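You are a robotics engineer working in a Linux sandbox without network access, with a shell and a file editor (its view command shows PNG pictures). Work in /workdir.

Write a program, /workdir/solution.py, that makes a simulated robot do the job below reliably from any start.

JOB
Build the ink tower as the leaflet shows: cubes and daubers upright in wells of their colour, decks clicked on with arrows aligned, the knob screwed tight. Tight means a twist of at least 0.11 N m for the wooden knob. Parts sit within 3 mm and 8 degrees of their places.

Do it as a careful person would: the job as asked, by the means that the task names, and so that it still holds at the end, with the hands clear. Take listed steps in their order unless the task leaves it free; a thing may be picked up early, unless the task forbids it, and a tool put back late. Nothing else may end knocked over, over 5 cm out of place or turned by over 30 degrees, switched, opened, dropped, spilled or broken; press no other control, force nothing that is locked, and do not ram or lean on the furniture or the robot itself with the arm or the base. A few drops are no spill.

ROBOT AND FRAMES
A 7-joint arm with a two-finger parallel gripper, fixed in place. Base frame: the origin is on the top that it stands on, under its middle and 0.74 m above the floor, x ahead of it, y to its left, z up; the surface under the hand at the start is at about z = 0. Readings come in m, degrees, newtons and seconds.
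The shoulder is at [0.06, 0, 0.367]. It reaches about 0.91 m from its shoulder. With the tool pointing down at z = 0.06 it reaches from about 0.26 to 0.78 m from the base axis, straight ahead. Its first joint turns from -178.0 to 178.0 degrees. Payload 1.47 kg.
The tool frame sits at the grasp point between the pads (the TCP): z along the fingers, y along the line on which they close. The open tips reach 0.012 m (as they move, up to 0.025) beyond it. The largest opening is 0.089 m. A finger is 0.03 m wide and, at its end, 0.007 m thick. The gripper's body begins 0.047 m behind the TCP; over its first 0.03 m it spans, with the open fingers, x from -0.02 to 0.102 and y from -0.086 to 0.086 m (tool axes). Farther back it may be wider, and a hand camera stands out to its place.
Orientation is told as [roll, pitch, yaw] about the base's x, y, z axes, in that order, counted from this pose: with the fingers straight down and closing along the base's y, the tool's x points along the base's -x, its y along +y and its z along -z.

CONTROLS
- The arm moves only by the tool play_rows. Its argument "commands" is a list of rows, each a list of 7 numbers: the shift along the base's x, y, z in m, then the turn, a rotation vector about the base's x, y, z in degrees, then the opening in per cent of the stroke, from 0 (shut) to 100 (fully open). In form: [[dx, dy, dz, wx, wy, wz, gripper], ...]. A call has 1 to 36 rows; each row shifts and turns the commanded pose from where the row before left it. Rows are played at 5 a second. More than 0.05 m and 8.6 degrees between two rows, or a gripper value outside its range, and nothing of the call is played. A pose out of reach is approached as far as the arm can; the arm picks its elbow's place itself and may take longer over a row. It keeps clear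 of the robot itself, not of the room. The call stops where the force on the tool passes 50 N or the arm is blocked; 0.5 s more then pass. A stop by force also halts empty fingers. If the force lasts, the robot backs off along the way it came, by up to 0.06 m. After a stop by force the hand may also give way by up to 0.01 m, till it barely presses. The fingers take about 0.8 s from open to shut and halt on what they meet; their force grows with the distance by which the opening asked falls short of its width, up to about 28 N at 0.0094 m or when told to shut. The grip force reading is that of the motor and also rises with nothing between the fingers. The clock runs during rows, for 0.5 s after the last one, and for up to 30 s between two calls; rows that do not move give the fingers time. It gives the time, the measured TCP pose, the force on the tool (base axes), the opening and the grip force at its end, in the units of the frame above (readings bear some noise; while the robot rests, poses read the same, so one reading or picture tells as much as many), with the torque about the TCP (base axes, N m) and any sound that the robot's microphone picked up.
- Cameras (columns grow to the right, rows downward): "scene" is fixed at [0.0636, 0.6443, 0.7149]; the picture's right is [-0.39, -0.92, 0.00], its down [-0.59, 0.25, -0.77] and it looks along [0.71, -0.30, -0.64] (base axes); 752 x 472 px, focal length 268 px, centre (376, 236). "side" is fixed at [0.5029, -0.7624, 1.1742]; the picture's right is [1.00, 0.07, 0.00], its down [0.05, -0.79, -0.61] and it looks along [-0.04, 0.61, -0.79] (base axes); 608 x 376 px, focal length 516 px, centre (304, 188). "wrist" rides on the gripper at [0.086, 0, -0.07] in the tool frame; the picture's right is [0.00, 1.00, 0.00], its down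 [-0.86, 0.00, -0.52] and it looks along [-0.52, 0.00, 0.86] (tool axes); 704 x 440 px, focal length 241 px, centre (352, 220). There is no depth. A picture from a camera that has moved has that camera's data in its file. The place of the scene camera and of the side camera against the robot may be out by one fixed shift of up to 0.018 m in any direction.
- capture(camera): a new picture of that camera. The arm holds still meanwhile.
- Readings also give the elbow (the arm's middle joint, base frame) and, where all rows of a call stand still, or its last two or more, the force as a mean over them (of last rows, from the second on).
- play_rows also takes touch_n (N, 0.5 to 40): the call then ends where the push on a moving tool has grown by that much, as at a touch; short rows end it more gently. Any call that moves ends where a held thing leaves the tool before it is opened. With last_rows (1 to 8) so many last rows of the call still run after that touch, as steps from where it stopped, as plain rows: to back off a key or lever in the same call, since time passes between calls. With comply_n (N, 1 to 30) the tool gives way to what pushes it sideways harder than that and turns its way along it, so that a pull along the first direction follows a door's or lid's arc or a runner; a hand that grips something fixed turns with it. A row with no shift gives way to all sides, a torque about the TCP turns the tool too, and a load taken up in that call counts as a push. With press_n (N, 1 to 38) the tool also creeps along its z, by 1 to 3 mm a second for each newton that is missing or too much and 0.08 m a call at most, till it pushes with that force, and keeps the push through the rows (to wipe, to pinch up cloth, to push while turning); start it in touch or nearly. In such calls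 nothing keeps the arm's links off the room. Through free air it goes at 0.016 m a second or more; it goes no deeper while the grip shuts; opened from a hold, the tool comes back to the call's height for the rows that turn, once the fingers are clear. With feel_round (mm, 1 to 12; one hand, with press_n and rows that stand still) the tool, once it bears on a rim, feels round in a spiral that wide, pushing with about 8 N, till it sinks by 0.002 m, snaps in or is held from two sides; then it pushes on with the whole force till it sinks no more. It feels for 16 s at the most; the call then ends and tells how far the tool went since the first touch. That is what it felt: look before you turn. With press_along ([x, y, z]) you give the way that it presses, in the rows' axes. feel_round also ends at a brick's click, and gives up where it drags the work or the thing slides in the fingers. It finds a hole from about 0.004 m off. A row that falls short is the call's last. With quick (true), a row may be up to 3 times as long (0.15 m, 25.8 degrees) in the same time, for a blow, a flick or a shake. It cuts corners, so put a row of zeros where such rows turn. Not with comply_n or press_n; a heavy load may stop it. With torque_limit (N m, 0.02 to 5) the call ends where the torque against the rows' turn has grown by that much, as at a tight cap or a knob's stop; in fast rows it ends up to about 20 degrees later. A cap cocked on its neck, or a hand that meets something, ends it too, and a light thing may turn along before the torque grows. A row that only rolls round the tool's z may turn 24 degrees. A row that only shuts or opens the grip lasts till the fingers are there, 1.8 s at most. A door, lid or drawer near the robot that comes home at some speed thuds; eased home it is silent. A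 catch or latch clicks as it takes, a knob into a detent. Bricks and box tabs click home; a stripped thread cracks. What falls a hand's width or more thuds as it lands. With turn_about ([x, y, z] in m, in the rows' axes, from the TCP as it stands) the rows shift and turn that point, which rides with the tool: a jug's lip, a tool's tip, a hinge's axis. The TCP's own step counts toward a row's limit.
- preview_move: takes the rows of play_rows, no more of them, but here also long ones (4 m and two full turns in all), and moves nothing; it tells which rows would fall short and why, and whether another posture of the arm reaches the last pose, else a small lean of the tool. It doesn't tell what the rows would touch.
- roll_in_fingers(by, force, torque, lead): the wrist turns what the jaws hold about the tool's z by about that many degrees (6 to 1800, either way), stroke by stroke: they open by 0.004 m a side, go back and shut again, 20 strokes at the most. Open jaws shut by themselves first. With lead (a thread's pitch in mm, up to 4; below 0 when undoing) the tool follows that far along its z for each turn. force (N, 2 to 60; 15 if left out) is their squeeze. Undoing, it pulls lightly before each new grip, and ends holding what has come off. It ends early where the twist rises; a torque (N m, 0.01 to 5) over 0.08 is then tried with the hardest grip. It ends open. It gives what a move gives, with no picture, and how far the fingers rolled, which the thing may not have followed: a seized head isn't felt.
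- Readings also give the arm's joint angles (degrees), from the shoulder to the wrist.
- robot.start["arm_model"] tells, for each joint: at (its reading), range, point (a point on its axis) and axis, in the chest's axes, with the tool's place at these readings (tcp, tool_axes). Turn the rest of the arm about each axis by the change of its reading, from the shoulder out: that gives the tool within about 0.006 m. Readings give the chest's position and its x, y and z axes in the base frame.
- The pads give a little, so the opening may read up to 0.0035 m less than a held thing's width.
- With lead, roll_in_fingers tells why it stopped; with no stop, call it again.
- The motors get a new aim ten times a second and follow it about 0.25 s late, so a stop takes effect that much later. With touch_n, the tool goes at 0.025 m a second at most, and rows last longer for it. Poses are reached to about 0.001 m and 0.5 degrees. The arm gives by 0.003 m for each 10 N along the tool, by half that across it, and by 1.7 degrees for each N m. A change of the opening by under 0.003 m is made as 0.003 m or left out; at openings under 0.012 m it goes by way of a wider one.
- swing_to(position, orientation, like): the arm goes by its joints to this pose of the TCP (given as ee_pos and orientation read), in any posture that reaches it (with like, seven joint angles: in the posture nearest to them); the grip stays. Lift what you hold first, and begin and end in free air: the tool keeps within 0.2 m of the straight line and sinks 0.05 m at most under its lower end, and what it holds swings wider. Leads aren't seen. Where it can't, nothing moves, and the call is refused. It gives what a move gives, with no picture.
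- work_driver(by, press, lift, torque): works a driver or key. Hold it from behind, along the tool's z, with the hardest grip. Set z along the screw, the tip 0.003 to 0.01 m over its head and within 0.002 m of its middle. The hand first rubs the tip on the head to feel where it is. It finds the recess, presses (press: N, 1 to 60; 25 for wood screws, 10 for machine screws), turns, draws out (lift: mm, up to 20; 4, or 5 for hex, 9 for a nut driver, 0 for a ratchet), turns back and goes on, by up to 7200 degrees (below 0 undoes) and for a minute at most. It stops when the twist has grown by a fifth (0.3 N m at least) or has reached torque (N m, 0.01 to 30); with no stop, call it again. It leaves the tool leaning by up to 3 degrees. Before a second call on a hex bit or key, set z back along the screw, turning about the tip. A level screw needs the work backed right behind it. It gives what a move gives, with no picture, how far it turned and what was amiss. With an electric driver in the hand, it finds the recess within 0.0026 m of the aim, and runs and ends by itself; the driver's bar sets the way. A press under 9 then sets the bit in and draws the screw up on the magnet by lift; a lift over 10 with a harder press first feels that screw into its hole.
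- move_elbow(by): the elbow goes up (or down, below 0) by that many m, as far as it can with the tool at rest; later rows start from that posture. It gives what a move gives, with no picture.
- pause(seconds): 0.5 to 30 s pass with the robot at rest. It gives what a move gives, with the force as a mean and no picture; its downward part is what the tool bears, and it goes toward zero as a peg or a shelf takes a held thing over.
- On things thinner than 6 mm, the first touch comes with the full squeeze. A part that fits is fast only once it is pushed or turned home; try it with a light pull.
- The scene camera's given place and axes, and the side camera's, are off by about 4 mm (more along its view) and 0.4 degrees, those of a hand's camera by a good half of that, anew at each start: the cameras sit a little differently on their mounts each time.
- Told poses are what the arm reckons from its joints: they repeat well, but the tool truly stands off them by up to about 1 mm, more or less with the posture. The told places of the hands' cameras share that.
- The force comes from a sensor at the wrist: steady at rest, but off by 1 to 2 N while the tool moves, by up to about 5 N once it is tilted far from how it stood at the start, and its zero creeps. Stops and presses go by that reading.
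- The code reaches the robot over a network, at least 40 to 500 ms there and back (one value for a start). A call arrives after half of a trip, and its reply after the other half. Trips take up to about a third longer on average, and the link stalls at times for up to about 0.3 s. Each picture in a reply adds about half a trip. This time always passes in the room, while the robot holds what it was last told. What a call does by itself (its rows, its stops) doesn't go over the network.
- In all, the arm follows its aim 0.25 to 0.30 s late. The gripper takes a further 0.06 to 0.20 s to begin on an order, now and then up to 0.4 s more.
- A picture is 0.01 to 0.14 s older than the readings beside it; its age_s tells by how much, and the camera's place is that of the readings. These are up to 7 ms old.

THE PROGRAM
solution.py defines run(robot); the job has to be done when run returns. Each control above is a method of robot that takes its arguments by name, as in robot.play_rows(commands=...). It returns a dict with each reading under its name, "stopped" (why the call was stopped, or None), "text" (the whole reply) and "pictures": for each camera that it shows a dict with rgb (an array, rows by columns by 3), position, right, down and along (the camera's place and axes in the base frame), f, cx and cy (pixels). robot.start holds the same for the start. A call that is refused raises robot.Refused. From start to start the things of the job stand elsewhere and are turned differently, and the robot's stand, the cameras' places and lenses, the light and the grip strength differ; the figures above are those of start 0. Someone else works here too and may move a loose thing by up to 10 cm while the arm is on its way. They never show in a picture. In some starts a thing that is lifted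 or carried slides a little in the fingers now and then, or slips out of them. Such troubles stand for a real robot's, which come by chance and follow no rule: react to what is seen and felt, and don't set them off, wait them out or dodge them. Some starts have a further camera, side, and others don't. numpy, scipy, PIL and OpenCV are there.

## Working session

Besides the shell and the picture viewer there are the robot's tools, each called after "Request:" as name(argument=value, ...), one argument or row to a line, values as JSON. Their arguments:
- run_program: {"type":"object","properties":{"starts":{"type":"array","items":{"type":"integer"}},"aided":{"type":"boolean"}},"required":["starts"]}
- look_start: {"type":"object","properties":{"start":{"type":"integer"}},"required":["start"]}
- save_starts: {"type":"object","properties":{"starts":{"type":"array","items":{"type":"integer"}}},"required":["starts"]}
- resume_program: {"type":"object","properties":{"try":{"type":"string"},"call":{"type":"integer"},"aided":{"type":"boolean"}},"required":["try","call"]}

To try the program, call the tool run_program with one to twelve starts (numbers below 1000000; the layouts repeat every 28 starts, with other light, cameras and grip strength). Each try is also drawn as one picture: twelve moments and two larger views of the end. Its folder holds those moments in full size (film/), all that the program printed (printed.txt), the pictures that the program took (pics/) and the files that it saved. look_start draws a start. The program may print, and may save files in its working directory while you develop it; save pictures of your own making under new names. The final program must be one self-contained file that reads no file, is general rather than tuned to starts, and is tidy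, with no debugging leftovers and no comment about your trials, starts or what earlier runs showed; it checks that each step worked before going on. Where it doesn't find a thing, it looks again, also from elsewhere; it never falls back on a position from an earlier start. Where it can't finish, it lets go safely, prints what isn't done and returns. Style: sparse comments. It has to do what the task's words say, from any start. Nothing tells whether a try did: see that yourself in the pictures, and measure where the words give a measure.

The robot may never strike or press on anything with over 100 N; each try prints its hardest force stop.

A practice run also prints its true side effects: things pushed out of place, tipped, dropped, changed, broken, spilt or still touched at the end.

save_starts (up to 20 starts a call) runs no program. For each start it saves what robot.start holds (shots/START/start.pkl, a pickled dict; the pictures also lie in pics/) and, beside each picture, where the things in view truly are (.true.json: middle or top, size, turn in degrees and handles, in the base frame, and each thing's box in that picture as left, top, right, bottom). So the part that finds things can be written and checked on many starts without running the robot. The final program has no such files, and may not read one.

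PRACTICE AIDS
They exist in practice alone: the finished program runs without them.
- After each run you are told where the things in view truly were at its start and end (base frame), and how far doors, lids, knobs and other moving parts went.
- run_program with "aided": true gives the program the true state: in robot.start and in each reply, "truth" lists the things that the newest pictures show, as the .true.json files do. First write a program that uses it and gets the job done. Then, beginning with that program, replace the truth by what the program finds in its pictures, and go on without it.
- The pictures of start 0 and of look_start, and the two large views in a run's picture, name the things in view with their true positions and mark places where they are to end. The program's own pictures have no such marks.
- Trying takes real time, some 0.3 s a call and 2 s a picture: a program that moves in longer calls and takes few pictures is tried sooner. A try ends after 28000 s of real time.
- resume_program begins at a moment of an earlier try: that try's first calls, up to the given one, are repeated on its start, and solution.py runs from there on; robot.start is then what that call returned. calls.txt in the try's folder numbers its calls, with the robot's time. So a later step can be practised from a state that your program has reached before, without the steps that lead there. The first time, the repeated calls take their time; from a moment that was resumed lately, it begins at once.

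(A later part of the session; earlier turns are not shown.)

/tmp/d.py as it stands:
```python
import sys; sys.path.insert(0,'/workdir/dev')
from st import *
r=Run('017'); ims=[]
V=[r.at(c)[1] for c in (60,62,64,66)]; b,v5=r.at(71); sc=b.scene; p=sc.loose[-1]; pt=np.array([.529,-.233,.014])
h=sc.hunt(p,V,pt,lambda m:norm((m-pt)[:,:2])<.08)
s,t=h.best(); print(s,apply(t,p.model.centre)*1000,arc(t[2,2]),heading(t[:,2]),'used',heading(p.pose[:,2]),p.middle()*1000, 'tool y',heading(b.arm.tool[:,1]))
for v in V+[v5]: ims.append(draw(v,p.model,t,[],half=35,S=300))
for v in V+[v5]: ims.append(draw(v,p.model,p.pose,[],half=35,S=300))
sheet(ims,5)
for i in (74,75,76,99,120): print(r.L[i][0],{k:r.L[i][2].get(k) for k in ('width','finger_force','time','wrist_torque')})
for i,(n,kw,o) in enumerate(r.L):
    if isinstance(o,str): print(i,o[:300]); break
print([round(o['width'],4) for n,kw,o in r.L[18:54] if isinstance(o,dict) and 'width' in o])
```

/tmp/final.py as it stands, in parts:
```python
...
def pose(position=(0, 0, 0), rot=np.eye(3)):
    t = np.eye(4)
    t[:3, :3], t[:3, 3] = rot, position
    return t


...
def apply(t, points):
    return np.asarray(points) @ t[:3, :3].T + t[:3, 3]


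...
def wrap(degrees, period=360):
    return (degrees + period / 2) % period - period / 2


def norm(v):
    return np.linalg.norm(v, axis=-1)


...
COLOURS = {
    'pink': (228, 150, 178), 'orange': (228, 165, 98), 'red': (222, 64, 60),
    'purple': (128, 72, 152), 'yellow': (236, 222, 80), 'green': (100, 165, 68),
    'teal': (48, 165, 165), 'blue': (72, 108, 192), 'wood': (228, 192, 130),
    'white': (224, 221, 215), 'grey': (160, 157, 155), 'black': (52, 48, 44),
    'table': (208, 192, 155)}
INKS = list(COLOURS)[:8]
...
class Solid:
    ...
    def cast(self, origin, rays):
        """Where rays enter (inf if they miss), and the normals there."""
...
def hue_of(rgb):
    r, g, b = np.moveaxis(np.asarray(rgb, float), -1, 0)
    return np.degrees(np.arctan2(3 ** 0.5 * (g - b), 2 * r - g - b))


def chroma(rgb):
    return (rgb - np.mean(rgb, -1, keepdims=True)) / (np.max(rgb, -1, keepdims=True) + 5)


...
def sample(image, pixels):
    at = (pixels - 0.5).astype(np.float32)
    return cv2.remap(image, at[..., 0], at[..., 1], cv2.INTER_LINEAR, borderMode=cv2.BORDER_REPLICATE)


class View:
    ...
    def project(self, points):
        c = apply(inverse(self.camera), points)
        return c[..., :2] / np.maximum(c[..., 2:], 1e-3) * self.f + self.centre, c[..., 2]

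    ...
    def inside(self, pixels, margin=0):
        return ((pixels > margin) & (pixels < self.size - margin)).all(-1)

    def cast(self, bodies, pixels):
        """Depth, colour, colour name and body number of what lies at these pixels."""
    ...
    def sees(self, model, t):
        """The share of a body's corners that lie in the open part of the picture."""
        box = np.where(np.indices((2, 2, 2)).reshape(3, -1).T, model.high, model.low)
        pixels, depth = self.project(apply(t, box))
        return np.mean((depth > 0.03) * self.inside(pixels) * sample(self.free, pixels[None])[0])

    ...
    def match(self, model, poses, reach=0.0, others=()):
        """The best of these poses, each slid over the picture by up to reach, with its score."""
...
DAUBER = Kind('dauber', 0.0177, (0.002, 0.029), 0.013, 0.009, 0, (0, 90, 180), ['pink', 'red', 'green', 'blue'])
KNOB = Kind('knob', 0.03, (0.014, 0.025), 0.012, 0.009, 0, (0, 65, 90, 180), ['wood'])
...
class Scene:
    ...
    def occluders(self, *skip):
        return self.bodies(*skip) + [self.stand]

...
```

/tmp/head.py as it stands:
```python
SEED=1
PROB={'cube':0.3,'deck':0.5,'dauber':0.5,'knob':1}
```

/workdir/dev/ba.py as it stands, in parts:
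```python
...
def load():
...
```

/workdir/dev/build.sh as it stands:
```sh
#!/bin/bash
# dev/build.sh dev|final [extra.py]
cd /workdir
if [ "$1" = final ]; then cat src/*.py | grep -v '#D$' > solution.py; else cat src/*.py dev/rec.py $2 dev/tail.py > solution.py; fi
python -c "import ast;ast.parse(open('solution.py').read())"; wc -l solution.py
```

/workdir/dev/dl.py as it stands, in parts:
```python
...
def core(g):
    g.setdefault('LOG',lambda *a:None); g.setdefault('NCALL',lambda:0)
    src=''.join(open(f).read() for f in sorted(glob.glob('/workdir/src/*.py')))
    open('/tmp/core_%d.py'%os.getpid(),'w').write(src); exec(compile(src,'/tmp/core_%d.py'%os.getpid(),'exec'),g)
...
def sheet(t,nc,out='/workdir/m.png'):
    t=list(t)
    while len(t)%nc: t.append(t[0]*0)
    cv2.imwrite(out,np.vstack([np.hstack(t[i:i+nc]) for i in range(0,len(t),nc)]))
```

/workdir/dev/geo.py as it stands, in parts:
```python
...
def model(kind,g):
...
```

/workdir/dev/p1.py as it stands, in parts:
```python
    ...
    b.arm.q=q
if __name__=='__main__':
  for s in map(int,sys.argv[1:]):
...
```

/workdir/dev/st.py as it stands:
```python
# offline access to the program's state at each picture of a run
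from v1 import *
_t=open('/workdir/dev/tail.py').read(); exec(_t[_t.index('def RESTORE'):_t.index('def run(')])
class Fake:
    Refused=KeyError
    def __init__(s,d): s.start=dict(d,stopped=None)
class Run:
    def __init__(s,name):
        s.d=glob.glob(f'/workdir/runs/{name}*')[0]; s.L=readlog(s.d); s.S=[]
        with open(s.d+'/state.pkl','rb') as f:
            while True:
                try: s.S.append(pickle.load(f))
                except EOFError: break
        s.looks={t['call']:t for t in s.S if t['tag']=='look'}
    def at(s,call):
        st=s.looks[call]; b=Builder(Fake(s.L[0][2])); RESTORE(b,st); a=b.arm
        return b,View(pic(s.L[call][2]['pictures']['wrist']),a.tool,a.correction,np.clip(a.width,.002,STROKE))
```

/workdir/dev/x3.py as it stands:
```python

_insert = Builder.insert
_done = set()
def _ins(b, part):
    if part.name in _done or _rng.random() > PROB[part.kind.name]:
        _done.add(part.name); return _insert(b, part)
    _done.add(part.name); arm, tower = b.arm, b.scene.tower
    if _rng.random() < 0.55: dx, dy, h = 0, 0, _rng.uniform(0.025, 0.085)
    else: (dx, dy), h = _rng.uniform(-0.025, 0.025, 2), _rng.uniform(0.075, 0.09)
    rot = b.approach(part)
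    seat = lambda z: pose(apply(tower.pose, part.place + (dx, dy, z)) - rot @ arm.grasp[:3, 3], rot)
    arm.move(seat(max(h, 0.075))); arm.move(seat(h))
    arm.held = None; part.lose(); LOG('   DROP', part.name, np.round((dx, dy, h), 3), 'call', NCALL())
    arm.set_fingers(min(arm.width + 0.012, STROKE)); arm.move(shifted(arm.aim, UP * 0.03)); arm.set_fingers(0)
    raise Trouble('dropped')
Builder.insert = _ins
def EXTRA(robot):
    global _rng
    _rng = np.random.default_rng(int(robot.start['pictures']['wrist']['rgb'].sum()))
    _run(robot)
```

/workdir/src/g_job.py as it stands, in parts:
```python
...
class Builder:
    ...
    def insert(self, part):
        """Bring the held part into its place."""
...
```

View /workdir/runs/023_start108/film.png

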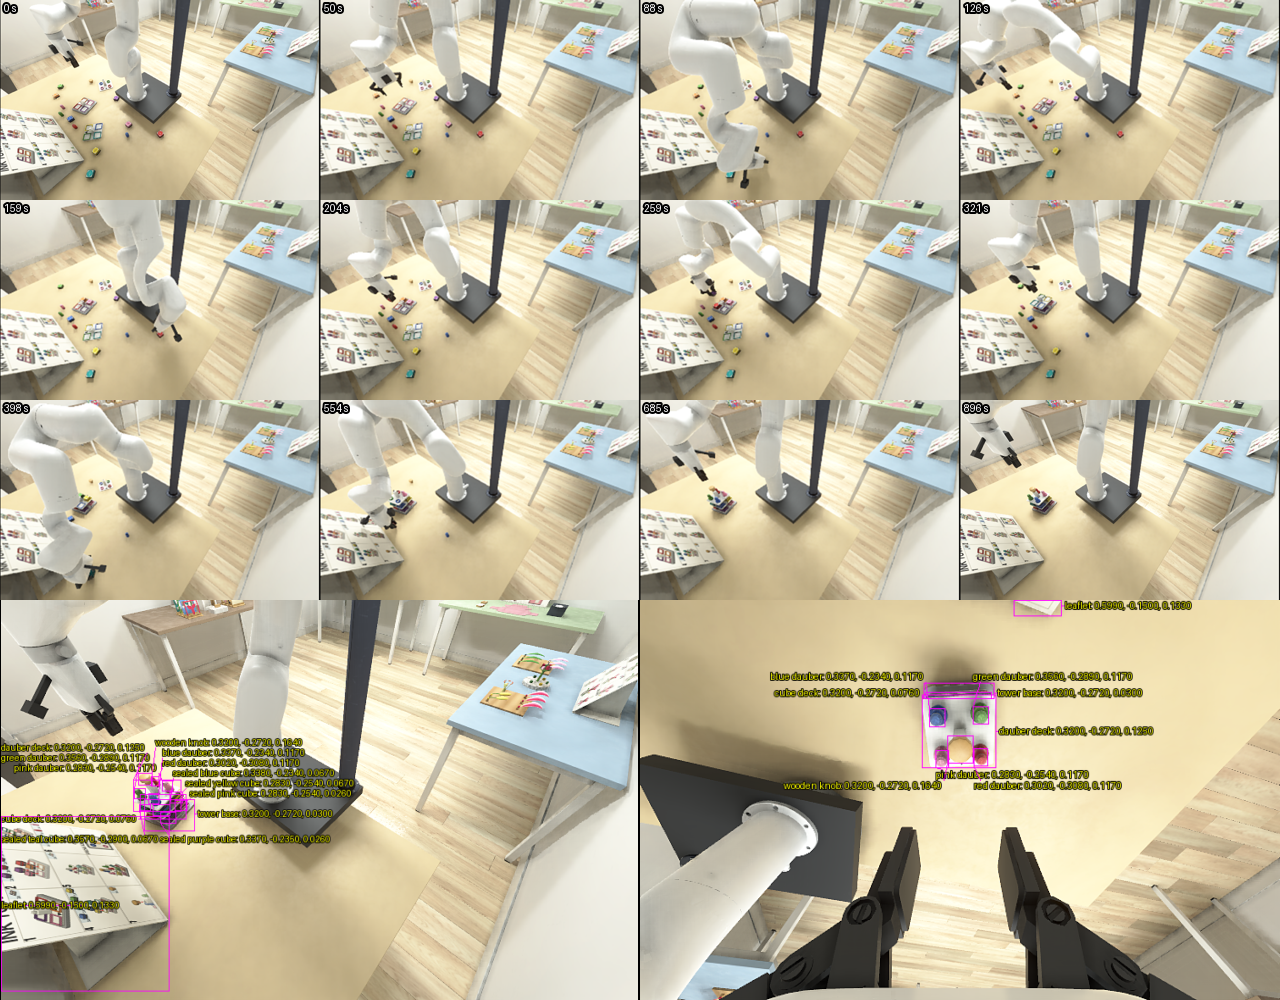

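```bash
cd /workdir; grep -l crack runs/02[23]_*/my.txt; cp solution.py dev/good_dev_023.py; ls /tmp/head.py /tmp/xc.py && cat /tmp/head.py /tmp/xc.py dev/x3.py > /tmp/extra.py; dev/build.sh dev /tmp/extra.py; cat /tmp/xc.py | head -40
```

```text
/tmp/head.py
/tmp/xc.py
2183 solution.py

_rng = np.random.default_rng(SEED)
def TRUE(name):
    for n, kw, o in _R[0].log[::-1][:12]:
        if isinstance(o, dict):
            for t in o.get('truth') or []:
                if t['name'].replace('sealed ', '').replace('wooden ', '') == name: return t['centre'], t['tilt'], t['yaw']
_ft = Scene.find_tumbled
def _f(self, part, views, point):
    _ft(self, part, views, point); LOG('      TRUE', TRUE(part.name), 'call', NCALL())
Scene.find_tumbled = _f
```

Request:
run_program(
  starts=[65,68,70,71,72,73],
  aided=true,
)

```text
start 65: the program ran to its end; ended at 2055 s after 868 calls; force stops 0; side effects: none; picture: runs/024_start65/film.png
truly, at the start (base frame, m): tower base middle [0.165, -0.345, 0.03], turned 3.0 degrees; sealed pink cube middle [0.347, -0.252, 0.011], turned 109.0 degrees; sealed orange cube middle [0.358, -0.739, 0.011], turned 71.0 degrees; sealed red cube middle [0.448, 0.146, 0.011], turned 58.0 degrees; sealed purple cube middle [0.371, -0.355, 0.011], turned 140.0 degrees; sealed yellow cube middle [0.456, 0.032, 0.011], turned -149.0 degrees; sealed green cube middle [0.432, -0.671, 0.011], turned -118.0 degrees; sealed teal cube middle [0.332, -0.083, 0.011], turned -133.0 degrees; sealed blue cube middle [0.516, -0.603, 0.011], turned 121.0 degrees; pink dauber middle [0.112, -0.448, 0.02], turned -159.0 degrees; red dauber middle [0.318, -0.03, 0.02], turned 63.0 degrees; green dauber middle [0.199, -0.474,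 0.02], turned -26.0 degrees; blue dauber middle [0.349, -0.168, 0.02], turned 110.0 degrees; cube deck middle [0.245, -0.201, 0.025], turned 75.0 degrees; dauber deck middle [0.367, -0.57, 0.033], turned 101.0 degrees; wooden knob middle [0.263, -0.57, 0.015], turned -99.0 degrees
truly, at the end (base frame, m): tower base middle [0.165, -0.345, 0.03], turned 3.0 degrees; sealed pink cube middle [0.138, -0.376, 0.026], turned 93.0 degrees; sealed orange cube middle [0.195, -0.372, 0.026], turned 93.0 degrees; sealed red cube middle [0.193, -0.315, 0.026], turned -87.0 degrees; sealed purple cube middle [0.134, -0.318, 0.026], turned 93.0 degrees; sealed yellow cube middle [0.137, -0.376, 0.067], turned 93.0 degrees; sealed green cube middle [0.195, -0.372, 0.067], turned 2.0 degrees; sealed teal cube middle [0.192, -0.315, 0.067], turned 3.0 degrees; sealed blue cube middle [0.134, -0.318, 0.067], turned 93.0 degrees; pink dauber middle [0.138, -0.376, 0.117], turned -7.0 degrees; red dauber middle [0.195, -0.373, 0.117], turned -78.0 degrees; green dauber middle [0.192, -0.315, 0.117], turned 170.0 degrees; blue dauber middle [0.134, -0.318, 0.117], turned 162.0 degrees; cube deck middle [0.165, -0.345, 0.076], turned 3.0 degrees; dauber deck middle [0.165, -0.345, 0.125], turned 3.0 degrees; wooden knob middle [0.165, -0.345, 0.164], turned 87.0 degrees
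Trouble: dropped
Trouble: dropped
Trouble: dropped
Trouble: dropped
Trouble: dropped
Trouble: dropped
The tower is built and its knob is tight.

start 68: the program ran to its end; ended at 2404 s after 1199 calls; force stops 0; side effects: none; picture: runs/024_start68/film.png
truly, at the start (base frame, m): tower base middle [0.361, 0.109, 0.03], turned 11.0 degrees; sealed pink cube middle [0.075, 0.428, 0.011], turned 175.0 degrees; sealed orange cube middle [0.533, 0.163, 0.011], turned 71.0 degrees; sealed red cube middle [0.017, 0.479, 0.011], turned -110.0 degrees; sealed purple cube middle [0.173, 0.088, 0.011], turned 95.0 degrees; sealed yellow cube middle [0.273, 0.222, 0.011], turned -140.0 degrees; sealed green cube middle [0.608, 0.291, 0.011], turned -106.0 degrees; sealed teal cube middle [0.017, 0.259, 0.011], turned 138.0 degrees; sealed blue cube middle [0.502, 0.007, 0.011], turned -112.0 degrees; pink dauber middle [0.779, 0.271, 0.02], turned -2.0 degrees; red dauber middle [-0.125, 0.284, 0.02], turned 170.0 degrees; green dauber middle [0.595, 0.16, 0.02], turned 114.0 degrees; blue dauber middle [0.263, 0.298, 0.02], turned -68.0 degrees; cube deck middle [0.132, 0.29, 0.025], turned -49.0 degrees; dauber deck middle [0.401, 0.281, 0.033], turned 71.0 degrees; wooden knob middle [0.631, 0.41, 0.015], turned 14.0 degrees
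truly, at the end (base frame, m): tower base middle [0.32, 0.11, 0.03], turned 13.0 degrees; sealed pink cube middle [0.299, 0.076, 0.026], turned -77.0 degrees; sealed orange cube middle [0.355, 0.088, 0.026], turned 13.0 degrees; sealed red cube middle [0.342, 0.145, 0.026], turned -167.0 degrees; sealed purple cube middle [0.285, 0.131, 0.026], turned 14.0 degrees; sealed yellow cube middle [0.299, 0.075, 0.067], turned 104.0 degrees; sealed green cube middle [0.355, 0.089, 0.067], turned -167.0 degrees; sealed teal cube middle [0.341, 0.144, 0.067], turned -76.0 degrees; sealed blue cube middle [0.286, 0.131, 0.067], turned -77.0 degrees; pink dauber middle [0.299, 0.075, 0.117], turned 164.0 degrees; red dauber middle [0.355, 0.089, 0.117], turned -87.0 degrees; green dauber middle [0.463, 0.307, 0.009], turned 121.0 degrees; blue dauber middle [0.286, 0.131, 0.117], turned -12.0 degrees; cube deck middle [0.32, 0.11, 0.076], turned 14.0 degrees; dauber deck middle [0.32, 0.11, 0.125], turned 13.0 degrees; wooden knob middle [0.32, 0.11, 0.164], turned 15.0 degrees
Trouble: the tower base is not where it was seen
Trouble: dropped
Trouble: the red cube slipped out of the fingers
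Trouble: dropped
Trouble: dropped
Trouble: dropped
Trouble: dropped
Trouble: dropped
Trouble: dropped
Trouble: the fingers did not get a proper hold of the knob
Trouble: the fingers did not get a proper hold of the knob
Trouble: the fingers did not get a proper hold of the knob
Trouble: the fingers did not get a proper hold of the knob
Trouble: the fingers did not get a proper hold of the knob
Trouble: the fingers did not get a proper hold of the knob
Trouble: the fingers did not get a proper hold of the knob
Trouble: the arm fell short of its aim
The tower is built and its knob is tight.

start 70: the program ran to its end; ended at 1357 s after 657 calls; force stops 0; side effects: none; picture: runs/024_start70/film.png
truly, at the start (base frame, m): tower base middle [0.257, -0.267, 0.03], turned -88.0 degrees; sealed pink cube middle [0.369, 0.166, 0.011], turned -122.0 degrees; sealed orange cube middle [0.092, -0.457, 0.011], turned 69.0 degrees; sealed red cube middle [0.502, 0.015, 0.011], turned 0.0 degrees; sealed purple cube middle [0.373, 0.092, 0.011], turned 88.0 degrees; sealed yellow cube middle [0.273, -0.006, 0.011], turned 61.0 degrees; sealed green cube middle [0.098, -0.573, 0.011], turned 20.0 degrees; sealed teal cube middle [0.181, -0.092, 0.011], turned -95.0 degrees; sealed blue cube middle [0.436, -0.53, 0.011], turned 32.0 degrees; pink dauber middle [0.29, -0.415, 0.02], turned 62.0 degrees; red dauber middle [0.303, -0.13, 0.02], turned 20.0 degrees; green dauber middle [0.328, -0.379, 0.02], turned -8.0 degrees; blue dauber middle [0.378, 0.01, 0.02], turned 110.0 degrees; cube deck middle [0.398, -0.101, 0.025], turned -176.0 degrees; dauber deck middle [0.329, -0.51, 0.033], turned 155.0 degrees; wooden knob middle [0.083, -0.243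, 0.015], turned 81.0 degrees
truly, at the end (base frame, m): tower base middle [0.258, -0.267, 0.03], turned -88.0 degrees; sealed pink cube middle [0.228, -0.24, 0.026], turned 2.0 degrees; sealed orange cube middle [0.23, -0.298, 0.026], turned 92.0 degrees; sealed red cube middle [0.288, -0.295, 0.026], turned 93.0 degrees; sealed purple cube middle [0.285, -0.237, 0.026], turned 3.0 degrees; sealed yellow cube middle [0.228, -0.24, 0.067], turned 93.0 degrees; sealed green cube middle [0.23, -0.298, 0.067], turned 93.0 degrees; sealed teal cube middle [0.288, -0.295, 0.067], turned 3.0 degrees; sealed blue cube middle [0.286, -0.237, 0.067], turned 3.0 degrees; pink dauber middle [0.227, -0.24, 0.117], turned 157.0 degrees; red dauber middle [0.231, -0.298, 0.117], turned 83.0 degrees; green dauber middle [0.288, -0.295, 0.117], turned 85.0 degrees; blue dauber middle [0.285, -0.237, 0.117], turned 150.0 degrees; cube deck middle [0.258, -0.267, 0.076], turned -87.0 degrees; dauber deck middle [0.258, -0.267, 0.125], turned -87.0 degrees; wooden knob middle [0.258, -0.267, 0.164], turned 125.0 degrees
Trouble: dropped
Trouble: dropped
Trouble: dropped
Trouble: dropped
The tower is built and its knob is tight.

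start 71: the program ran to its end; ended at 377 s after 209 calls; force stops 0; side effects: none; picture: runs/024_start71/film.png
truly, at the start (base frame, m): tower base middle [0.312, 0.368, 0.03], turned 177.0 degrees; sealed pink cube middle [0.295, 0.587, 0.011], turned -126.0 degrees; sealed orange cube middle [0.37, 0.21, 0.011], turned -86.0 degrees; sealed red cube middle [0.388, 0.734, 0.011], turned 161.0 degrees; sealed purple cube middle [0.489, 0.693, 0.011], turned -4.0 degrees; sealed yellow cube middle [0.205, 0.741, 0.011], turned -14.0 degrees; sealed green cube middle [0.506, 0.125, 0.011], turned 27.0 degrees; sealed teal cube middle [0.203, 0.405, 0.011], turned 90.0 degrees; sealed blue cube middle [0.233, -0.033, 0.011], turned 144.0 degrees; pink dauber middle [0.255, 0.082, 0.02], turned -149.0 degrees; red dauber middle [0.316, 0.518, 0.02], turned 45.0 degrees; green dauber middle [0.383, 0.162, 0.02], turned -150.0 degrees; blue dauber middle [0.246, 0.529, 0.02], turned -172.0 degrees; cube deck middle [0.428, 0.5, 0.025], turned -90.0 degrees; dauber deck middle [0.069, 0.3, 0.033], turned 101.0 degrees; wooden knob middle [0.204, 0.468, 0.015], turned 145.0 degrees
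truly, at the end (base frame, m): tower base middle [0.312, 0.368, 0.03], turned 177.0 degrees; sealed pink cube middle [0.295, 0.587, 0.011], turned -126.0 degrees; sealed orange cube middle [0.37, 0.21, 0.011], turned -86.0 degrees; sealed red cube middle [0.388, 0.734, 0.011], turned 161.0 degrees; sealed purple cube middle [0.489, 0.693, 0.011], turned -4.0 degrees; sealed yellow cube middle [0.205, 0.741, 0.011], turned -14.0 degrees; sealed green cube middle [0.506, 0.125, 0.011], turned 27.0 degrees; sealed teal cube middle [0.203, 0.405, 0.011], turned 90.0 degrees; sealed blue cube middle [0.233, -0.033, 0.011], turned 144.0 degrees; pink dauber middle [0.255, 0.082, 0.02], turned -149.0 degrees; red dauber middle [0.316, 0.518, 0.02], turned 45.0 degrees; green dauber middle [0.383, 0.162, 0.02], turned -150.0 degrees; blue dauber middle [0.246, 0.529, 0.02], turned -172.0 degrees; cube deck middle [0.428, 0.5, 0.025], turned -90.0 degrees; dauber deck middle [0.069, 0.3, 0.033], turned 101.0 degrees; wooden knob middle [0.204, 0.468, 0.015], turned 145.0 degrees
Trouble: the pink cube is not where it was seen
Trouble: the pink cube is not where it was seen
Trouble: the pink cube is not where it was seen
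Trouble: the pink cube is not where it was seen
Trouble: the pink cube is not where it was seen
Trouble: the pink cube is not where it was seen
Trouble: the pink cube is not where it was seen
Trouble: the pink cube is not where it was seen
Trouble: the pink cube is not where it was seen
Trouble: the pink cube is not where it was seen
Trouble: the pink cube is not where it was seen
Trouble: the pink cube is not where it was seen
Not done: pink cube, orange cube, red cube, purple cube, cube deck, yellow cube, green cube, teal cube, blue cube, dauber deck, pink dauber, red dauber, green dauber, blue dauber, knob

start 72: the program ran to its end; ended at 1802 s after 905 calls; force stops 0; side effects: none; picture: runs/024_start72/film.png
truly, at the start (base frame, m): tower base middle [0.218, -0.227, 0.03], turned -83.0 degrees; sealed pink cube middle [0.338, 0.262, 0.011], turned 9.0 degrees; sealed orange cube middle [0.32, -0.435, 0.011], turned 176.0 degrees; sealed red cube middle [0.413, -0.005, 0.011], turned -123.0 degrees; sealed purple cube middle [0.416, 0.143, 0.011], turned 10.0 degrees; sealed yellow cube middle [0.345, 0.101, 0.011], turned -9.0 degrees; sealed green cube middle [0.364, -0.24, 0.011], turned 94.0 degrees; sealed teal cube middle [0.221, -0.071, 0.011], turned 85.0 degrees; sealed blue cube middle [0.277, -0.379, 0.011], turned -33.0 degrees; pink dauber middle [0.385, -0.526, 0.02], turned -21.0 degrees; red dauber middle [0.19, -0.019, 0.02], turned 178.0 degrees; green dauber middle [0.303, -0.544, 0.02], turned 174.0 degrees; blue dauber middle [0.275, 0.24, 0.02], turned 1.0 degrees; cube deck middle [0.374, -0.109, 0.025], turned -170.0 degrees; dauber deck middle [0.21, -0.649, 0.033], turned -127.0 degrees; wooden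 knob middle [0.184, -0.405, 0.015], turned -62.0 degrees
truly, at the end (base frame, m): tower base middle [0.29, -0.259, 0.03], turned -83.0 degrees; sealed pink cube middle [0.258, -0.233, 0.026], turned 7.0 degrees; sealed orange cube middle [0.265, -0.291, 0.026], turned 7.0 degrees; sealed red cube middle [0.322, -0.284, 0.026], turned -83.0 degrees; sealed purple cube middle [0.315, -0.226, 0.026], turned -83.0 degrees; sealed yellow cube middle [0.258, -0.233, 0.067], turned 7.0 degrees; sealed green cube middle [0.265, -0.291, 0.067], turned 7.0 degrees; sealed teal cube middle [0.323, -0.284, 0.067], turned -83.0 degrees; sealed blue cube middle [0.315, -0.227, 0.067], turned 7.0 degrees; pink dauber middle [0.258, -0.234, 0.117], turned 67.0 degrees; red dauber middle [0.265, -0.291, 0.117], turned -177.0 degrees; green dauber middle [0.322, -0.284, 0.117], turned -109.0 degrees; blue dauber middle [0.315, -0.227, 0.117], turned -45.0 degrees; cube deck middle [0.29, -0.259, 0.076], turned -83.0 degrees; dauber deck middle [0.29, -0.259, 0.125], turned -83.0 degrees; wooden knob middle [0.29, -0.259, 0.164], turned -9.0 degrees
Trouble: the fingers did not get a proper hold of the orange cube
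Trouble: dropped
Trouble: dropped
Trouble: dropped
Trouble: dropped
Trouble: dropped
Trouble: dropped
Trouble: dropped
Trouble: the green dauber slipped out of the fingers
Trouble: dropped
The tower is built and its knob is tight.

start 73: the program ran to its end; ended at 1747 s after 731 calls; force stops 0; side effects: none; picture: runs/024_start73/film.png
truly, at the start (base frame, m): tower base middle [0.22, -0.288, 0.03], turned -95.0 degrees; sealed pink cube middle [0.463, 0.022, 0.011], turned 124.0 degrees; sealed orange cube middle [0.029, -0.369, 0.011], turned 0.0 degrees; sealed red cube middle [0.221, -0.133, 0.011], turned 140.0 degrees; sealed purple cube middle [0.294, -0.152, 0.011], turned 17.0 degrees; sealed yellow cube middle [0.373, 0.03, 0.011], turned -130.0 degrees; sealed green cube middle [0.324, -0.496, 0.011], turned -161.0 degrees; sealed teal cube middle [0.306, 0.19, 0.011], turned 73.0 degrees; sealed blue cube middle [0.088, -0.37, 0.011], turned -172.0 degrees; pink dauber middle [0.257, -0.597, 0.02], turned -163.0 degrees; red dauber middle [0.218, -0.007, 0.02], turned -124.0 degrees; green dauber middle [0.437, -0.644, 0.02], turned 178.0 degrees; blue dauber middle [0.381, -0.216, 0.02], turned -142.0 degrees; cube deck middle [0.397, -0.094, 0.025], turned 70.0 degrees; dauber deck middle [0.411, -0.341, 0.033], turned 54.0 degrees; wooden knob middle [0.259, -0.423, 0.015], turned 136.0 degrees
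truly, at the end (base frame, m): tower base middle [0.22, -0.289, 0.03], turned -96.0 degrees; sealed pink cube middle [0.194, -0.257, 0.026], turned -96.0 degrees; sealed orange cube middle [0.189, -0.315, 0.026], turned -6.0 degrees; sealed red cube middle [0.246, -0.32, 0.026], turned -6.0 degrees; sealed purple cube middle [0.251, -0.262, 0.026], turned -96.0 degrees; sealed yellow cube middle [0.194, -0.257, 0.067], turned -6.0 degrees; sealed green cube middle [0.189, -0.315, 0.067], turned 174.0 degrees; sealed teal cube middle [0.245, -0.32, 0.067], turned 174.0 degrees; sealed blue cube middle [0.252, -0.263, 0.067], turned 174.0 degrees; pink dauber middle [0.194, -0.258, 0.117], turned -19.0 degrees; red dauber middle [0.189, -0.314, 0.117], turned -100.0 degrees; green dauber middle [0.246, -0.32, 0.117], turned -8.0 degrees; blue dauber middle [0.251, -0.263, 0.117], turned -148.0 degrees; cube deck middle [0.22, -0.289, 0.076], turned -96.0 degrees; dauber deck middle [0.22, -0.289, 0.125], turned -96.0 degrees; wooden knob middle [0.22, -0.289, 0.164], turned 1.0 degrees
Trouble: dropped
Trouble: dropped
Trouble: the purple cube sticks where it lies
Trouble: the purple cube sticks where it lies
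Trouble: dropped
Trouble: dropped
Trouble: dropped
The tower is built and its knob is tight.
```

```bash
cd /workdir; grep -vE "play|swing" runs/024_start71/my.txt | cut -c1-170 | head -50; cat dev/dl.py | head -60
```

```text
      found pink cube 0.74 [ 0.3   0.58 -0.  ]
survey [0.51 0.42] 0.0 []
calibrated [ 1.13  0.77 -3.71] [311.46 367.44] [0.88 0.75 0.77 0.95]
== pink cube call 17 time 43.2
   pick pink cube cost 14 [-36.   0.] [ 0.  0. 90.] 
      confirm pink cube score -1.00 share 0.00 [0.28 0.51]
      confirm knob score 0.74 share 0.15 [2.83 8.8 ]
!! TROUBLE the pink cube is not where it was seen call 20
   search pink cube ['pink cube']
      confirm knob score 0.61 share 0.16 [4.27 6.67]
      glimpse pink cube [293.84 585.41  13.6 ] 0.0033 0.82
      confirm knob score 0.55 share 0.22 [-0.29  4.65]
      confirm knob score 0.78 share 0.26 [2.68 0.23]
      hunt pink cube 4 flat 0.0457 0 free 0.0462 3 False [295.68 586.4   10.47] like 0.83
      TRUE ([0.295, 0.587, 0.011], 0, -126.0) call 34
   pick pink cube cost 4 [-215.    0.] [ 0.  0. 90.] 
      confirm pink cube score -1.00 share 0.00 [-0.79 -0.2 ]
      confirm knob score 0.75 share 0.23 [4.28 2.37]
!! TROUBLE the pink cube is not where it was seen call 37
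   search pink cube ['pink cube']
      glimpse pink cube [295.5  583.48  20.08] 0.0057 0.82
      confirm knob score 0.77 share 0.31 [3.25 1.08]
      confirm knob score 0.56 share 0.28 [-0.69  3.54]
      hunt pink cube 4 flat 0.0404 0 free 0.0405 1 False [295.61 586.65  10.47] like 0.83
      TRUE ([0.295, 0.587, 0.011], 0, -126.0) call 51
   pick pink cube cost 6 [-35.   0.] [ 0.  0. 90.] 
      confirm pink cube score -1.00 share 0.00 [-0.43 -0.81]
      confirm knob score 0.69 share 0.22 [2.45 8.15]
!! TROUBLE the pink cube is not where it was seen call 54
   search pink cube ['pink cube']
      confirm knob score 0.62 share 0.19 [4.31 5.34]
      glimpse pink cube [293.27 585.32  17.19] 0.0036 0.82
      confirm knob score 0.52 share 0.33 [-0.34  2.81]
      hunt pink cube 4 flat 0.0435 0 free 0.0434 0 False [295.45 586.55  10.47] like 0.82
      TRUE ([0.295, 0.587, 0.011], 0, -126.0) call 68
   pick pink cube cost 4 [-215.   -0.] [ 0.  0. 90.] 
      confirm pink cube score -1.00 share 0.00 [-0.49 -0.09]
      confirm knob score 0.79 share 0.27 [7.87 3.1 ]
!! TROUBLE the pink cube is not where it was seen call 71
   search pink cube ['pink cube']
      confirm knob score 0.73 share 0.24 [-2.76 -2.73]
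      glimpse pink cube [294.9  584.46  14.68] 0.0052 0.81
      confirm cube deck score 0.76 share 0.27 [ 0.23 10.19]
      confirm knob score 0.78 share 0.19 [ 2.85 -0.24]
      confirm knob score 0.56 share 0.19 [-0.19  3.09]
      hunt pink cube 4 flat 0.0493 0 free 0.0489 2 False [295.48 586.34  10.47] like 0.87
      TRUE ([0.295, 0.587, 0.011], 0, -126.0) call 85
   pick pink cube cost 6 [-36.   0.] [ 0.  0. 90.] 
      confirm pink cube score -1.00 share 0.00 [-0.21 -0.36]
      confirm knob score 0.73 share 0.17 [2.8  8.16]
import sys,pickle,glob,json,time,os,re
sys.path.insert(0,'/workdir')
import numpy as np,cv2
np.set_printoptions(precision=2,suppress=True,linewidth=170)
def core(g):
    g.setdefault('LOG',lambda *a:None); g.setdefault('NCALL',lambda:0)
    src=''.join(open(f).read() for f in sorted(glob.glob('/workdir/src/*.py')))
    open('/tmp/core_%d.py'%os.getpid(),'w').write(src); exec(compile(src,'/tmp/core_%d.py'%os.getpid(),'exec'),g)
def readlog(d):
    out=[]
    with open(d+'/log.pkl','rb') as f:
        while True:
            try: out.append(pickle.load(f))
            except EOFError: break
    files={}
    for f in sorted(glob.glob(d+'/pics/*.png'),key=lambda f:int(os.path.basename(f).split('_')[0])): files.setdefault(f[:-4].split('_')[-1],[]).append(f)
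    for n,kw,o in out:
        if isinstance(o,dict):
            for k,p in o['pictures'].items():
                p['file']=files[k].pop(0) if files.get(k) else None
    return out
def pic(p):
    return p if p['rgb'] is not None else dict(p,rgb=cv2.imread(p['file'])[...,::-1])
def truth(s):
    th={}
    for f in glob.glob(f'/workdir/shots/{s%28}/pics/*.true.json')+glob.glob(f'/workdir/shots/{s%28+28}/pics/*.true.json'):
        for t in json.load(open(f))['things']: th[t['name'].replace('sealed ','')]=t
    return th
def draw(view,model,t,others=(),half=80,S=480,col=(255,0,255)):
    c=view.project(t[:3,:3]@model.centre+t[:3,3])[0]; k=S/(2*half)
    im=cv2.warpAffine(view.rgb[...,::-1].astype('u1'),np.array([[k,0,(half-c[0]+.5)*k-.5],[0,k,(half-c[1]+.5)*k-.5]]),(S,S),flags=cv2.INTER_CUBIC)
    l,n,s=view.outline(model,t,others); u=(view.project(l@t[:3,:3].T+t[:3,3])[0]-c+half)*k
    for a in u.astype(int): cv2.circle(im,(int(a[0]),int(a[1])),1,col,-1)
    return im
def sheet(t,nc,out='/workdir/m.png'):
    t=list(t)
    while len(t)%nc: t.append(t[0]*0)
    cv2.imwrite(out,np.vstack([np.hstack(t[i:i+nc]) for i in range(0,len(t),nc)]))
```

```bash
cd /workdir; sed -n '/== knob/,$p' runs/024_start68/my.txt | grep -vE "play|swing|REFUSED|twist|in hand" | cut -c1-170 | head -90
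```

```text
== knob call 839 time 1456.3
   pick knob cost 20 [-210.   -0.] [ 0.  0. 90.] 
   seen [1.2  0.61 0.  ]
   gripped [-0.26  0.03  0.  ] share 0.20
   seat cost 22
   tower [ 0.21  0.09 -0.14] z 0.37 yaw 0.02 share 0.94
   DROP knob [0.02 0.02 0.08] call 853
!! TROUBLE dropped call 856
   search knob ['knob']
      glimpse knob [311.74 145.44 117.29] 0.0116 0.79
   tower [-0.38  0.    0.21] z 0.58 yaw -0.04 share 0.87
      hunt knob 4 flat 0.0002 180 free 0.0607 93 True [311.38 148.45 112.32] like 0.82
      TRUE ([0.311, 0.149, 0.112], 94, -131.0) call 869
   tower [ 0.    0.22 -0.17] z 0.41 yaw -0.06 share 0.77
      hunt knob 4 flat 0.0003 65 free 0.0631 91 True [311.7  148.61 112.42] like 0.82
      TRUE ([0.311, 0.149, 0.112], 94, -131.0) call 880
   tower [-0.02 -0.28  0.08] z 0.49 yaw 0.06 share 0.84
      hunt knob 4 flat 0.0003 65 free 0.0617 92 True [312.11 148.86 112.49] like 0.82
      TRUE ([0.311, 0.149, 0.112], 94, -131.0) call 891
   tower [ 0.07  0.14 -0.11] z 0.38 yaw -0.04 share 0.80
      hunt knob 4 flat 0.0002 180 free 0.0606 95 True [311.62 148.5  112.3 ] like 0.81
      TRUE ([0.311, 0.149, 0.112], 94, -131.0) call 902
   pick knob cost 1387 [-73. -54.] [ 0.  0. 90.] aside
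   seen [0. 0. 0.]
!! TROUBLE the fingers did not get a proper hold of the knob call 909
   search knob ['knob']
      glimpse knob [307.57 150.56 122.67] 0.0161 0.71
   tower [-0.05 -0.12 -0.01] z 0.37 yaw 0.03 share 0.76
      hunt knob 4 flat 0.0001 180 free 0.0616 93 True [311.36 148.92 112.81] like 0.83
      TRUE ([0.311, 0.149, 0.112], 94, -131.0) call 923
   pick knob cost 1376 [-252.   54.] [ 0.  0. 90.] aside
   seen [0. 0. 0.]
!! TROUBLE the fingers did not get a proper hold of the knob call 930
   search knob ['knob']
      glimpse knob [310.76 149.44 110.75] 0.0148 0.86
   tower [0.03 0.01 0.12] z 0.49 yaw 0.01 share 0.83
      hunt knob 4 flat 0.0001 90 free 0.0627 96 True [311.46 148.49 112.23] like 0.82
      TRUE ([0.311, 0.149, 0.112], 94, -131.0) call 944
   pick knob cost 1549 [-72. -54.] [ 0.  0. 90.] aside
   seen [0. 0. 0.]
!! TROUBLE the fingers did not get a proper hold of the knob call 951
   search knob ['knob']
      glimpse knob [307.4  151.34 123.77] 0.0167 0.66
   tower [ 0.23  0.11 -0.2 ] z 0.30 yaw -0.04 share 0.77
      hunt knob 4 flat 0.0001 90 free 0.0594 98 True [311.22 148.88 112.28] like 0.83
      TRUE ([0.311, 0.149, 0.112], 94, -131.0) call 963
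   pick knob cost 1617 [-252.   54.] [ 0.  0. 90.] aside
   seen [0. 0. 0.]
!! TROUBLE the fingers did not get a proper hold of the knob call 970
   search knob ['knob']
      glimpse knob [311.19 147.7  114.85] 0.0152 0.84
   tower [-0.31  0.1   0.38] z 0.67 yaw 0.06 share 0.84
      hunt knob 4 flat 0.0002 180 free 0.0612 93 True [311.67 148.66 112.63] like 0.80
      TRUE ([0.311, 0.148, 0.112], 94, -131.0) call 985
   pick knob cost 1751 [-72. -54.] [ 0.  0. 90.] aside
   seen [0. 0. 0.]
!! TROUBLE the fingers did not get a proper hold of the knob call 992
   search knob ['knob']
      glimpse knob [311.41 148.84 114.2 ] 0.0168 0.77
   tower [ 0.01 -0.03 -0.34] z 0.33 yaw -0.04 share 0.80
      hunt knob 4 flat 0.0002 65 free 0.0656 93 True [311.59 148.71 111.96] like 0.81
      TRUE ([0.311, 0.148, 0.112], 94, -131.0) call 1007
   pick knob cost 2017 [-73. -54.] [ 0.  0. 90.] aside
   seen [0. 0. 0.]
!! TROUBLE the fingers did not get a proper hold of the knob call 1014
   search knob ['knob']
      glimpse knob [305.2  150.63 126.22] 0.0166 0.70
   tower [ 0.21 -0.27  0.2 ] z 0.53 yaw 0.03 share 0.77
      hunt knob 4 flat 0.0001 65 free 0.0622 97 True [311.07 148.49 111.92] like 0.84
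      TRUE ([0.311, 0.148, 0.112], 94, -131.0) call 1027
   pick knob cost 1702 [-71. -54.] [ 0.  0. 90.] aside
   seen [0. 0. 0.]
!! TROUBLE the fingers did not get a proper hold of the knob call 1034
   search knob ['knob']
      glimpse knob [302.55 153.02 133.8 ] 0.0179 0.62
   tower [-0.05 -0.12 -0.27] z 0.26 yaw -0.00 share 0.75
      hunt knob 4 flat 0.0001 65 free 0.0547 96 True [311.6  148.59 112.03] like 0.84
      TRUE ([0.311, 0.148, 0.112], 94, -131.0) call 1046
   pick knob cost 2117 [-72. -54.] [ 0.  0. 90.] aside
   seen [0. 0. 0.]
   set down [0.32 0.28 0.04] [-240.   30.] lean 180
   rested [ 0.08 -0.33  7.42]
      hunt knob 4 flat 0.0441 180 free 0.0439 177 False [319.18 279.82  14.48] like 0.75
      TRUE ([0.319, 0.28, 0.015], 180, 53.0) call 1075
   pick knob cost 512 [-2. 54.] [ 0.  0. 90.] aside
   seen [0. 0. 0.]
   set down [0.34 0.29 0.03] [-150.  -36.] lean 90
   rested [ 0.67  0.28 -0.33]
      hunt knob 4 flat 0.0518 90 free 0.0520 93 False [325.36 279.09  15.12] like 0.79
      TRUE ([0.326, 0.279, 0.015], 94, -62.0) call 1102
```

```bash
cd /workdir/dev; export OMP_NUM_THREADS=1 OPENBLAS_NUM_THREADS=1; cat > /tmp/r3.py <<'EOF'
import sys; sys.path.insert(0,'/workdir/dev')
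from st import *
R=Run('024_start71')
b,v=R.at(20); sc=b.scene
part=sc.loose[0]
print(v.balance)
t=part.pose; others=sc.occluders(part); model=part.model
middle, depth = v.project(apply(t, model.centre))
offsets = np.linspace(-1, 1, 31) * model.radius * v.f / depth
grid = (middle + np.stack(np.meshgrid(offsets, offsets), -1)).reshape(-1, 2)
_, _, name, owner = v.cast([(model, t)] + list(others), grid)
grid = grid[(owner == 0) & (name == model.inks[0]) & v.inside(grid)]
raw=sample(v.rgb, grid[None])[0]; rgb = raw / v.balance
apart = norm(chroma(rgb) - chroma(COLOURS['table']))
seen = rgb[apart >= np.median(apart)].mean(0)
print('raw',raw.mean(0),'clipped',(raw.max(1)>252).mean(),'seen',seen,hue_of(seen),norm(chroma(seen)),'table',sample(v.table,middle[None,None]))
for ink in INKS: print(ink,hue_of(COLOURS[ink]).round(),norm(chroma(COLOURS[ink])).round(2), abs(wrap(hue_of(seen) - hue_of(COLOURS[ink]))) / 80+ abs(norm(chroma(seen)) - norm(chroma(COLOURS[ink]))))
b2,v2=R.at(37)
sheet([v.rgb[...,::-1].astype('u1'),v2.rgb[...,::-1].astype('u1')],2)
EOF
python /tmp/r3.py
```

```text
[1.02 1.   0.98]
raw [243.02 200.58 229.23] clipped 0.525691699604743 seen [239.62 201.92 244.05] -65.49057328553788 0.1314416061961077 table [[[230.26 212.22 173.16]]]
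pink -21.0 0.24 0.6676348999736318
orange 31.0 0.39 1.46949754031015
red 1.0 0.58 1.2783333289101366
purple -77.0 0.37 0.38216995786895447
yellow 55.0 0.51 1.8855140439552376
green 101.0 0.41 2.3622724180152543
teal 180.0 0.56 1.8618679922555152
blue -137.0 0.44 1.2044390758012056
```

View /workdir/m.png

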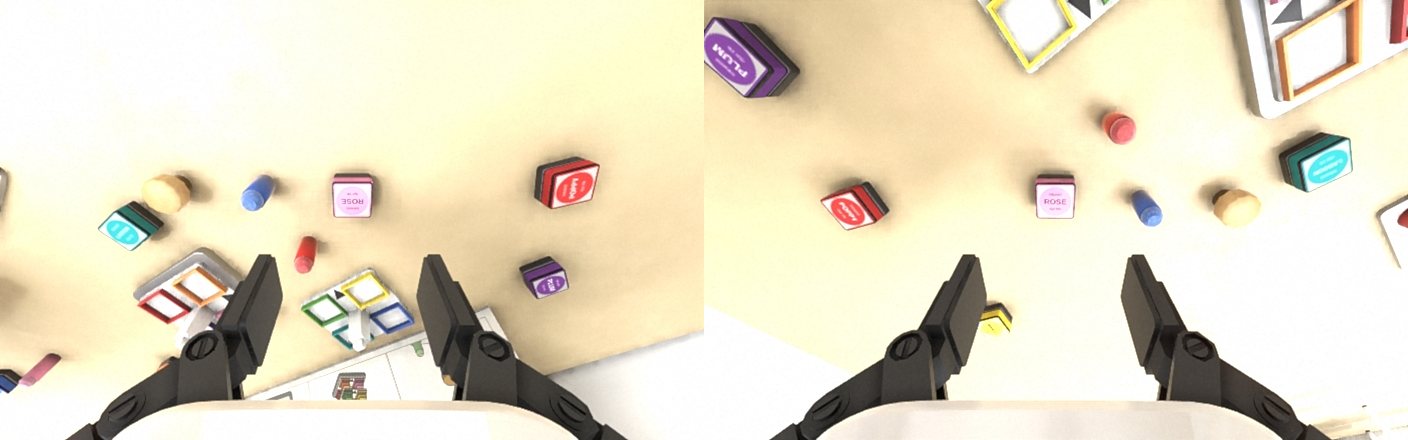

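```bash
cd /workdir/dev; export OMP_NUM_THREADS=1 OPENBLAS_NUM_THREADS=1; cat > ink1.py <<'EOF'
import sys; sys.path.insert(0,'/workdir/dev')
from st import *
names=sorted(os.path.basename(d) for d in glob.glob('/workdir/runs/02[0-4]_*'))[int(sys.argv[1])::2]
out=[]
for name in names:
    R=Run(name); n=0
    calls=sorted(R.looks)
    for c in calls[4:70]:
        try: b,v=R.at(c)
        except Exception as e: continue
        sc=b.scene
        for part in sc.loose:
            if part.pose is None or part.tumbled or part.is_deck or part.kind is KNOB or part is b.arm.held or v.sees(part.model,part.pose)<0.7: continue
            others=sc.occluders(part); model=part.model
            if norm(v.camera[:3,3]-part.pose[:3,3])>0.6: continue
            score,t=v.match(model,[part.pose],0.005,others)
            if not score or score<0.5: continue
            middle, depth = v.project(apply(t, model.centre))
            offsets = np.linspace(-1, 1, 31) * model.radius * v.f / depth
            grid = (middle + np.stack(np.meshgrid(offsets, offsets), -1)).reshape(-1, 2)
            _, _, nm, owner = v.cast([(model, t)] + list(others), grid)
            grid = grid[(owner == 0) & (nm == model.inks[0]) & v.inside(grid)]
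            if len(grid)<5: continue
            out.append(dict(run=name,call=c,name=part.name,raw=sample(v.rgb, grid[None])[0],bal=v.balance,table=sample(v.table,middle[None,None])[0,0],depth=depth,score=score)); n+=1
    print(name,n,flush=True)
pickle.dump(out,open(f'/tmp/ink{sys.argv[1]}.pkl','wb'))
EOF
(timeout 570 python ink1.py 0 > /tmp/i0.txt 2>&1 &  timeout 570 python ink1.py 1 > /tmp/i1.txt 2>&1; wait); tail -n 3 /tmp/i0.txt /tmp/i1.txt; ls -la /tmp/ink?.pkl
```

```text
==> /tmp/i0.txt <==
024_start68 141
024_start71 292
024_start73 138

==> /tmp/i1.txt <==
024_start65 165
024_start70 216
024_start72 194
-rw-r--r-- 1 agent agent  9749352 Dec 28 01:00 /tmp/ink0.pkl
-rw-r--r-- 1 agent agent 10008933 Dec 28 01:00 /tmp/ink1.pkl
```

```bash
cd /workdir/dev; export OMP_NUM_THREADS=1 OPENBLAS_NUM_THREADS=1; cat > ink2.py <<'EOF'
from dl import *; core(globals())
from collections import Counter
D=pickle.load(open('/tmp/ink0.pkl','rb'))+pickle.load(open('/tmp/ink1.pkl','rb')); print(len(D))
def A(d,choices):
    rgb=d['raw']/d['bal']; apart = norm(chroma(rgb) - chroma(COLOURS['table'])); seen = rgb[apart >= np.median(apart)].mean(0)
    return [abs(wrap(hue_of(seen) - hue_of(COLOURS[ink]))) / 80+ abs(norm(chroma(seen)) - norm(chroma(COLOURS[ink]))) for ink in choices]
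def mkB(wl=0.5,unclip=True):
  def B(d,choices):
    raw=d['raw']; ok=raw.max(1)<250
    if unclip and ok.mean()>0.25: raw=raw[ok]
    rgb=raw/d['bal']; apart = norm(chroma(rgb) - chroma(COLOURS['table'])); seen = rgb[apart >= np.median(apart)].mean(0)
    level=(d['table']/d['bal'])[2]/COLOURS['table'][2]
    return [abs(wrap(hue_of(seen) - hue_of(COLOURS[ink]))) / 80+ abs(norm(chroma(seen)) - norm(chroma(COLOURS[ink])))+wl*abs(np.log(seen.sum()/level/sum(COLOURS[ink]))) for ink in choices]
  return B
def mkC(gains,pales,wl,k=80):
  def C(d,choices):
    raw=d['raw']; rgb=raw/d['bal']; apart = norm(chroma(rgb) - chroma(COLOURS['table'])); seen = rgb[apart >= np.median(apart)].mean(0)
    gain=d['bal']*d['table'][2]/d['bal'][2]/COLOURS['table'][2]
    out=[]
    for ink in choices:
        looks=np.array([np.minimum((np.multiply(COLOURS[ink],1-p)+255*p)*gain*g,255)/d['bal'] for g in gains for p in pales])
        out.append((abs(wrap(hue_of(seen) - hue_of(looks))) / k+ abs(norm(chroma(seen)) - norm(chroma(looks)))+wl*abs(np.log(seen.sum()/looks.sum(1)))).min())
    return out
  return C
def test(f,label):
    bad=Counter(); margins=[]
    for d in D:
        ink,kind=d['name'].split(); ch=INKS if kind=='cube' else DAUBER.inks
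        c=np.array(f(d,ch)); i=ch.index(ink); m=np.delete(c,i).min()-c[i]; margins.append(m)
        if m<0: bad[d['name'],ch[c.argmin()],d['run'][-3:]]+=1
    margins=np.array(margins); print(label,'wrong',(margins<0).sum(),'<.05',(margins<.05).sum(),'<.1',(margins<.1).sum(),bad.most_common(7))
if __name__=='__main__':
    test(A,'A'); test(mkB(0),'B0'); test(mkB(.3),'B.3'); test(mkB(.6),'B.6'); test(mkB(.6,False),'B.6 all')
    for wl in (0.3,0.6): test(mkC((0.75,1,1.3),(0,),wl),f'C{wl}'); test(mkC((0.75,1,1.3),(0,.15),wl),f'Cp{wl}')
EOF
python ink2.py
```

```text
5204
A wrong 95 <.05 158 <.1 218 [(('pink dauber', 'red', 't65'), 19), (('pink cube', 'purple', 't71'), 11), (('pink dauber', 'red', 't63'), 11), (('pink dauber', 'red', '109'), 10), (('pink dauber', 'red', '105'), 6), (('pink dauber', 'red', '119'), 6), (('pink dauber', 'red', '121'), 6)]
B0 wrong 91 <.05 161 <.1 231 [(('pink dauber', 'red', 't65'), 18), (('pink dauber', 'red', '109'), 12), (('pink dauber', 'red', 't63'), 11), (('pink dauber', 'red', '119'), 8), (('pink dauber', 'red', '121'), 7), (('pink dauber', 'red', '105'), 6), (('pink dauber', 'red', '101'), 5)]
B.3 wrong 264 <.05 297 <.1 337 [(('pink dauber', 'red', 't65'), 36), (('pink dauber', 'red', '109'), 26), (('pink dauber', 'red', 't60'), 17), (('pink dauber', 'red', '105'), 17), (('pink dauber', 'red', 't63'), 17), (('pink dauber', 'red', '112'), 16), (('pink dauber', 'red', '101'), 15)]
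B.6 wrong 334 <.05 370 <.1 416 [(('pink dauber', 'red', 't65'), 37), (('pink dauber', 'red', '109'), 31), (('pink dauber', 'red', 't70'), 30), (('pink dauber', 'red', 't60'), 25), (('pink dauber', 'red', '105'), 20), (('pink dauber', 'red', 't63'), 18), (('pink dauber', 'red', '107'), 17)]
B.6 all wrong 314 <.05 339 <.1 368 [(('pink dauber', 'red', 't65'), 36), (('pink dauber', 'red', 't60'), 24), (('pink dauber', 'red', '109'), 24), (('pink dauber', 'red', 't70'), 19), (('pink dauber', 'red', 't63'), 18), (('pink dauber', 'red', '105'), 17), (('pink dauber', 'red', '107'), 17)]
C0.3 wrong 180 <.05 239 <.1 284 [(('pink dauber', 'red', 't65'), 30), (('pink dauber', 'red', '109'), 18), (('pink dauber', 'red', 't63'), 16), (('pink dauber', 'red', 't60'), 14), (('pink dauber', 'red', '101'), 13), (('pink dauber', 'red', '105'), 13), (('pink dauber', 'red', '112'), 11)]
Cp0.3 wrong 272 <.05 312 <.1 367 [(('pink dauber', 'red', 't65'), 36), (('pink dauber', 'red', '109'), 26), (('pink dauber', 'red', 't60'), 19), (('pink dauber', 'red', 't63'), 18), (('pink dauber', 'red', '105'), 17), (('pink dauber', 'red', 't70'), 16), (('pink dauber', 'red', '112'), 16)]
C0.6 wrong 223 <.05 270 <.1 304 [(('pink dauber', 'red', 't65'), 35), (('pink dauber', 'red', '109'), 19), (('pink dauber', 'red', 't60'), 17), (('pink dauber', 'red', 't63'), 17), (('pink dauber', 'red', '101'), 14), (('pink dauber', 'red', '105'), 14), (('pink dauber', 'red', '112'), 13)]
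Cp0.6 wrong 265 <.05 302 <.1 351 [(('pink dauber', 'red', 't65'), 36), (('pink dauber', 'red', '109'), 25), (('pink dauber', 'red', 't60'), 17), (('pink dauber', 'red', '105'), 17), (('pink dauber', 'red', 't63'), 17), (('pink dauber', 'red', '112'), 16), (('pink dauber', 'red', '101'), 15)]
```

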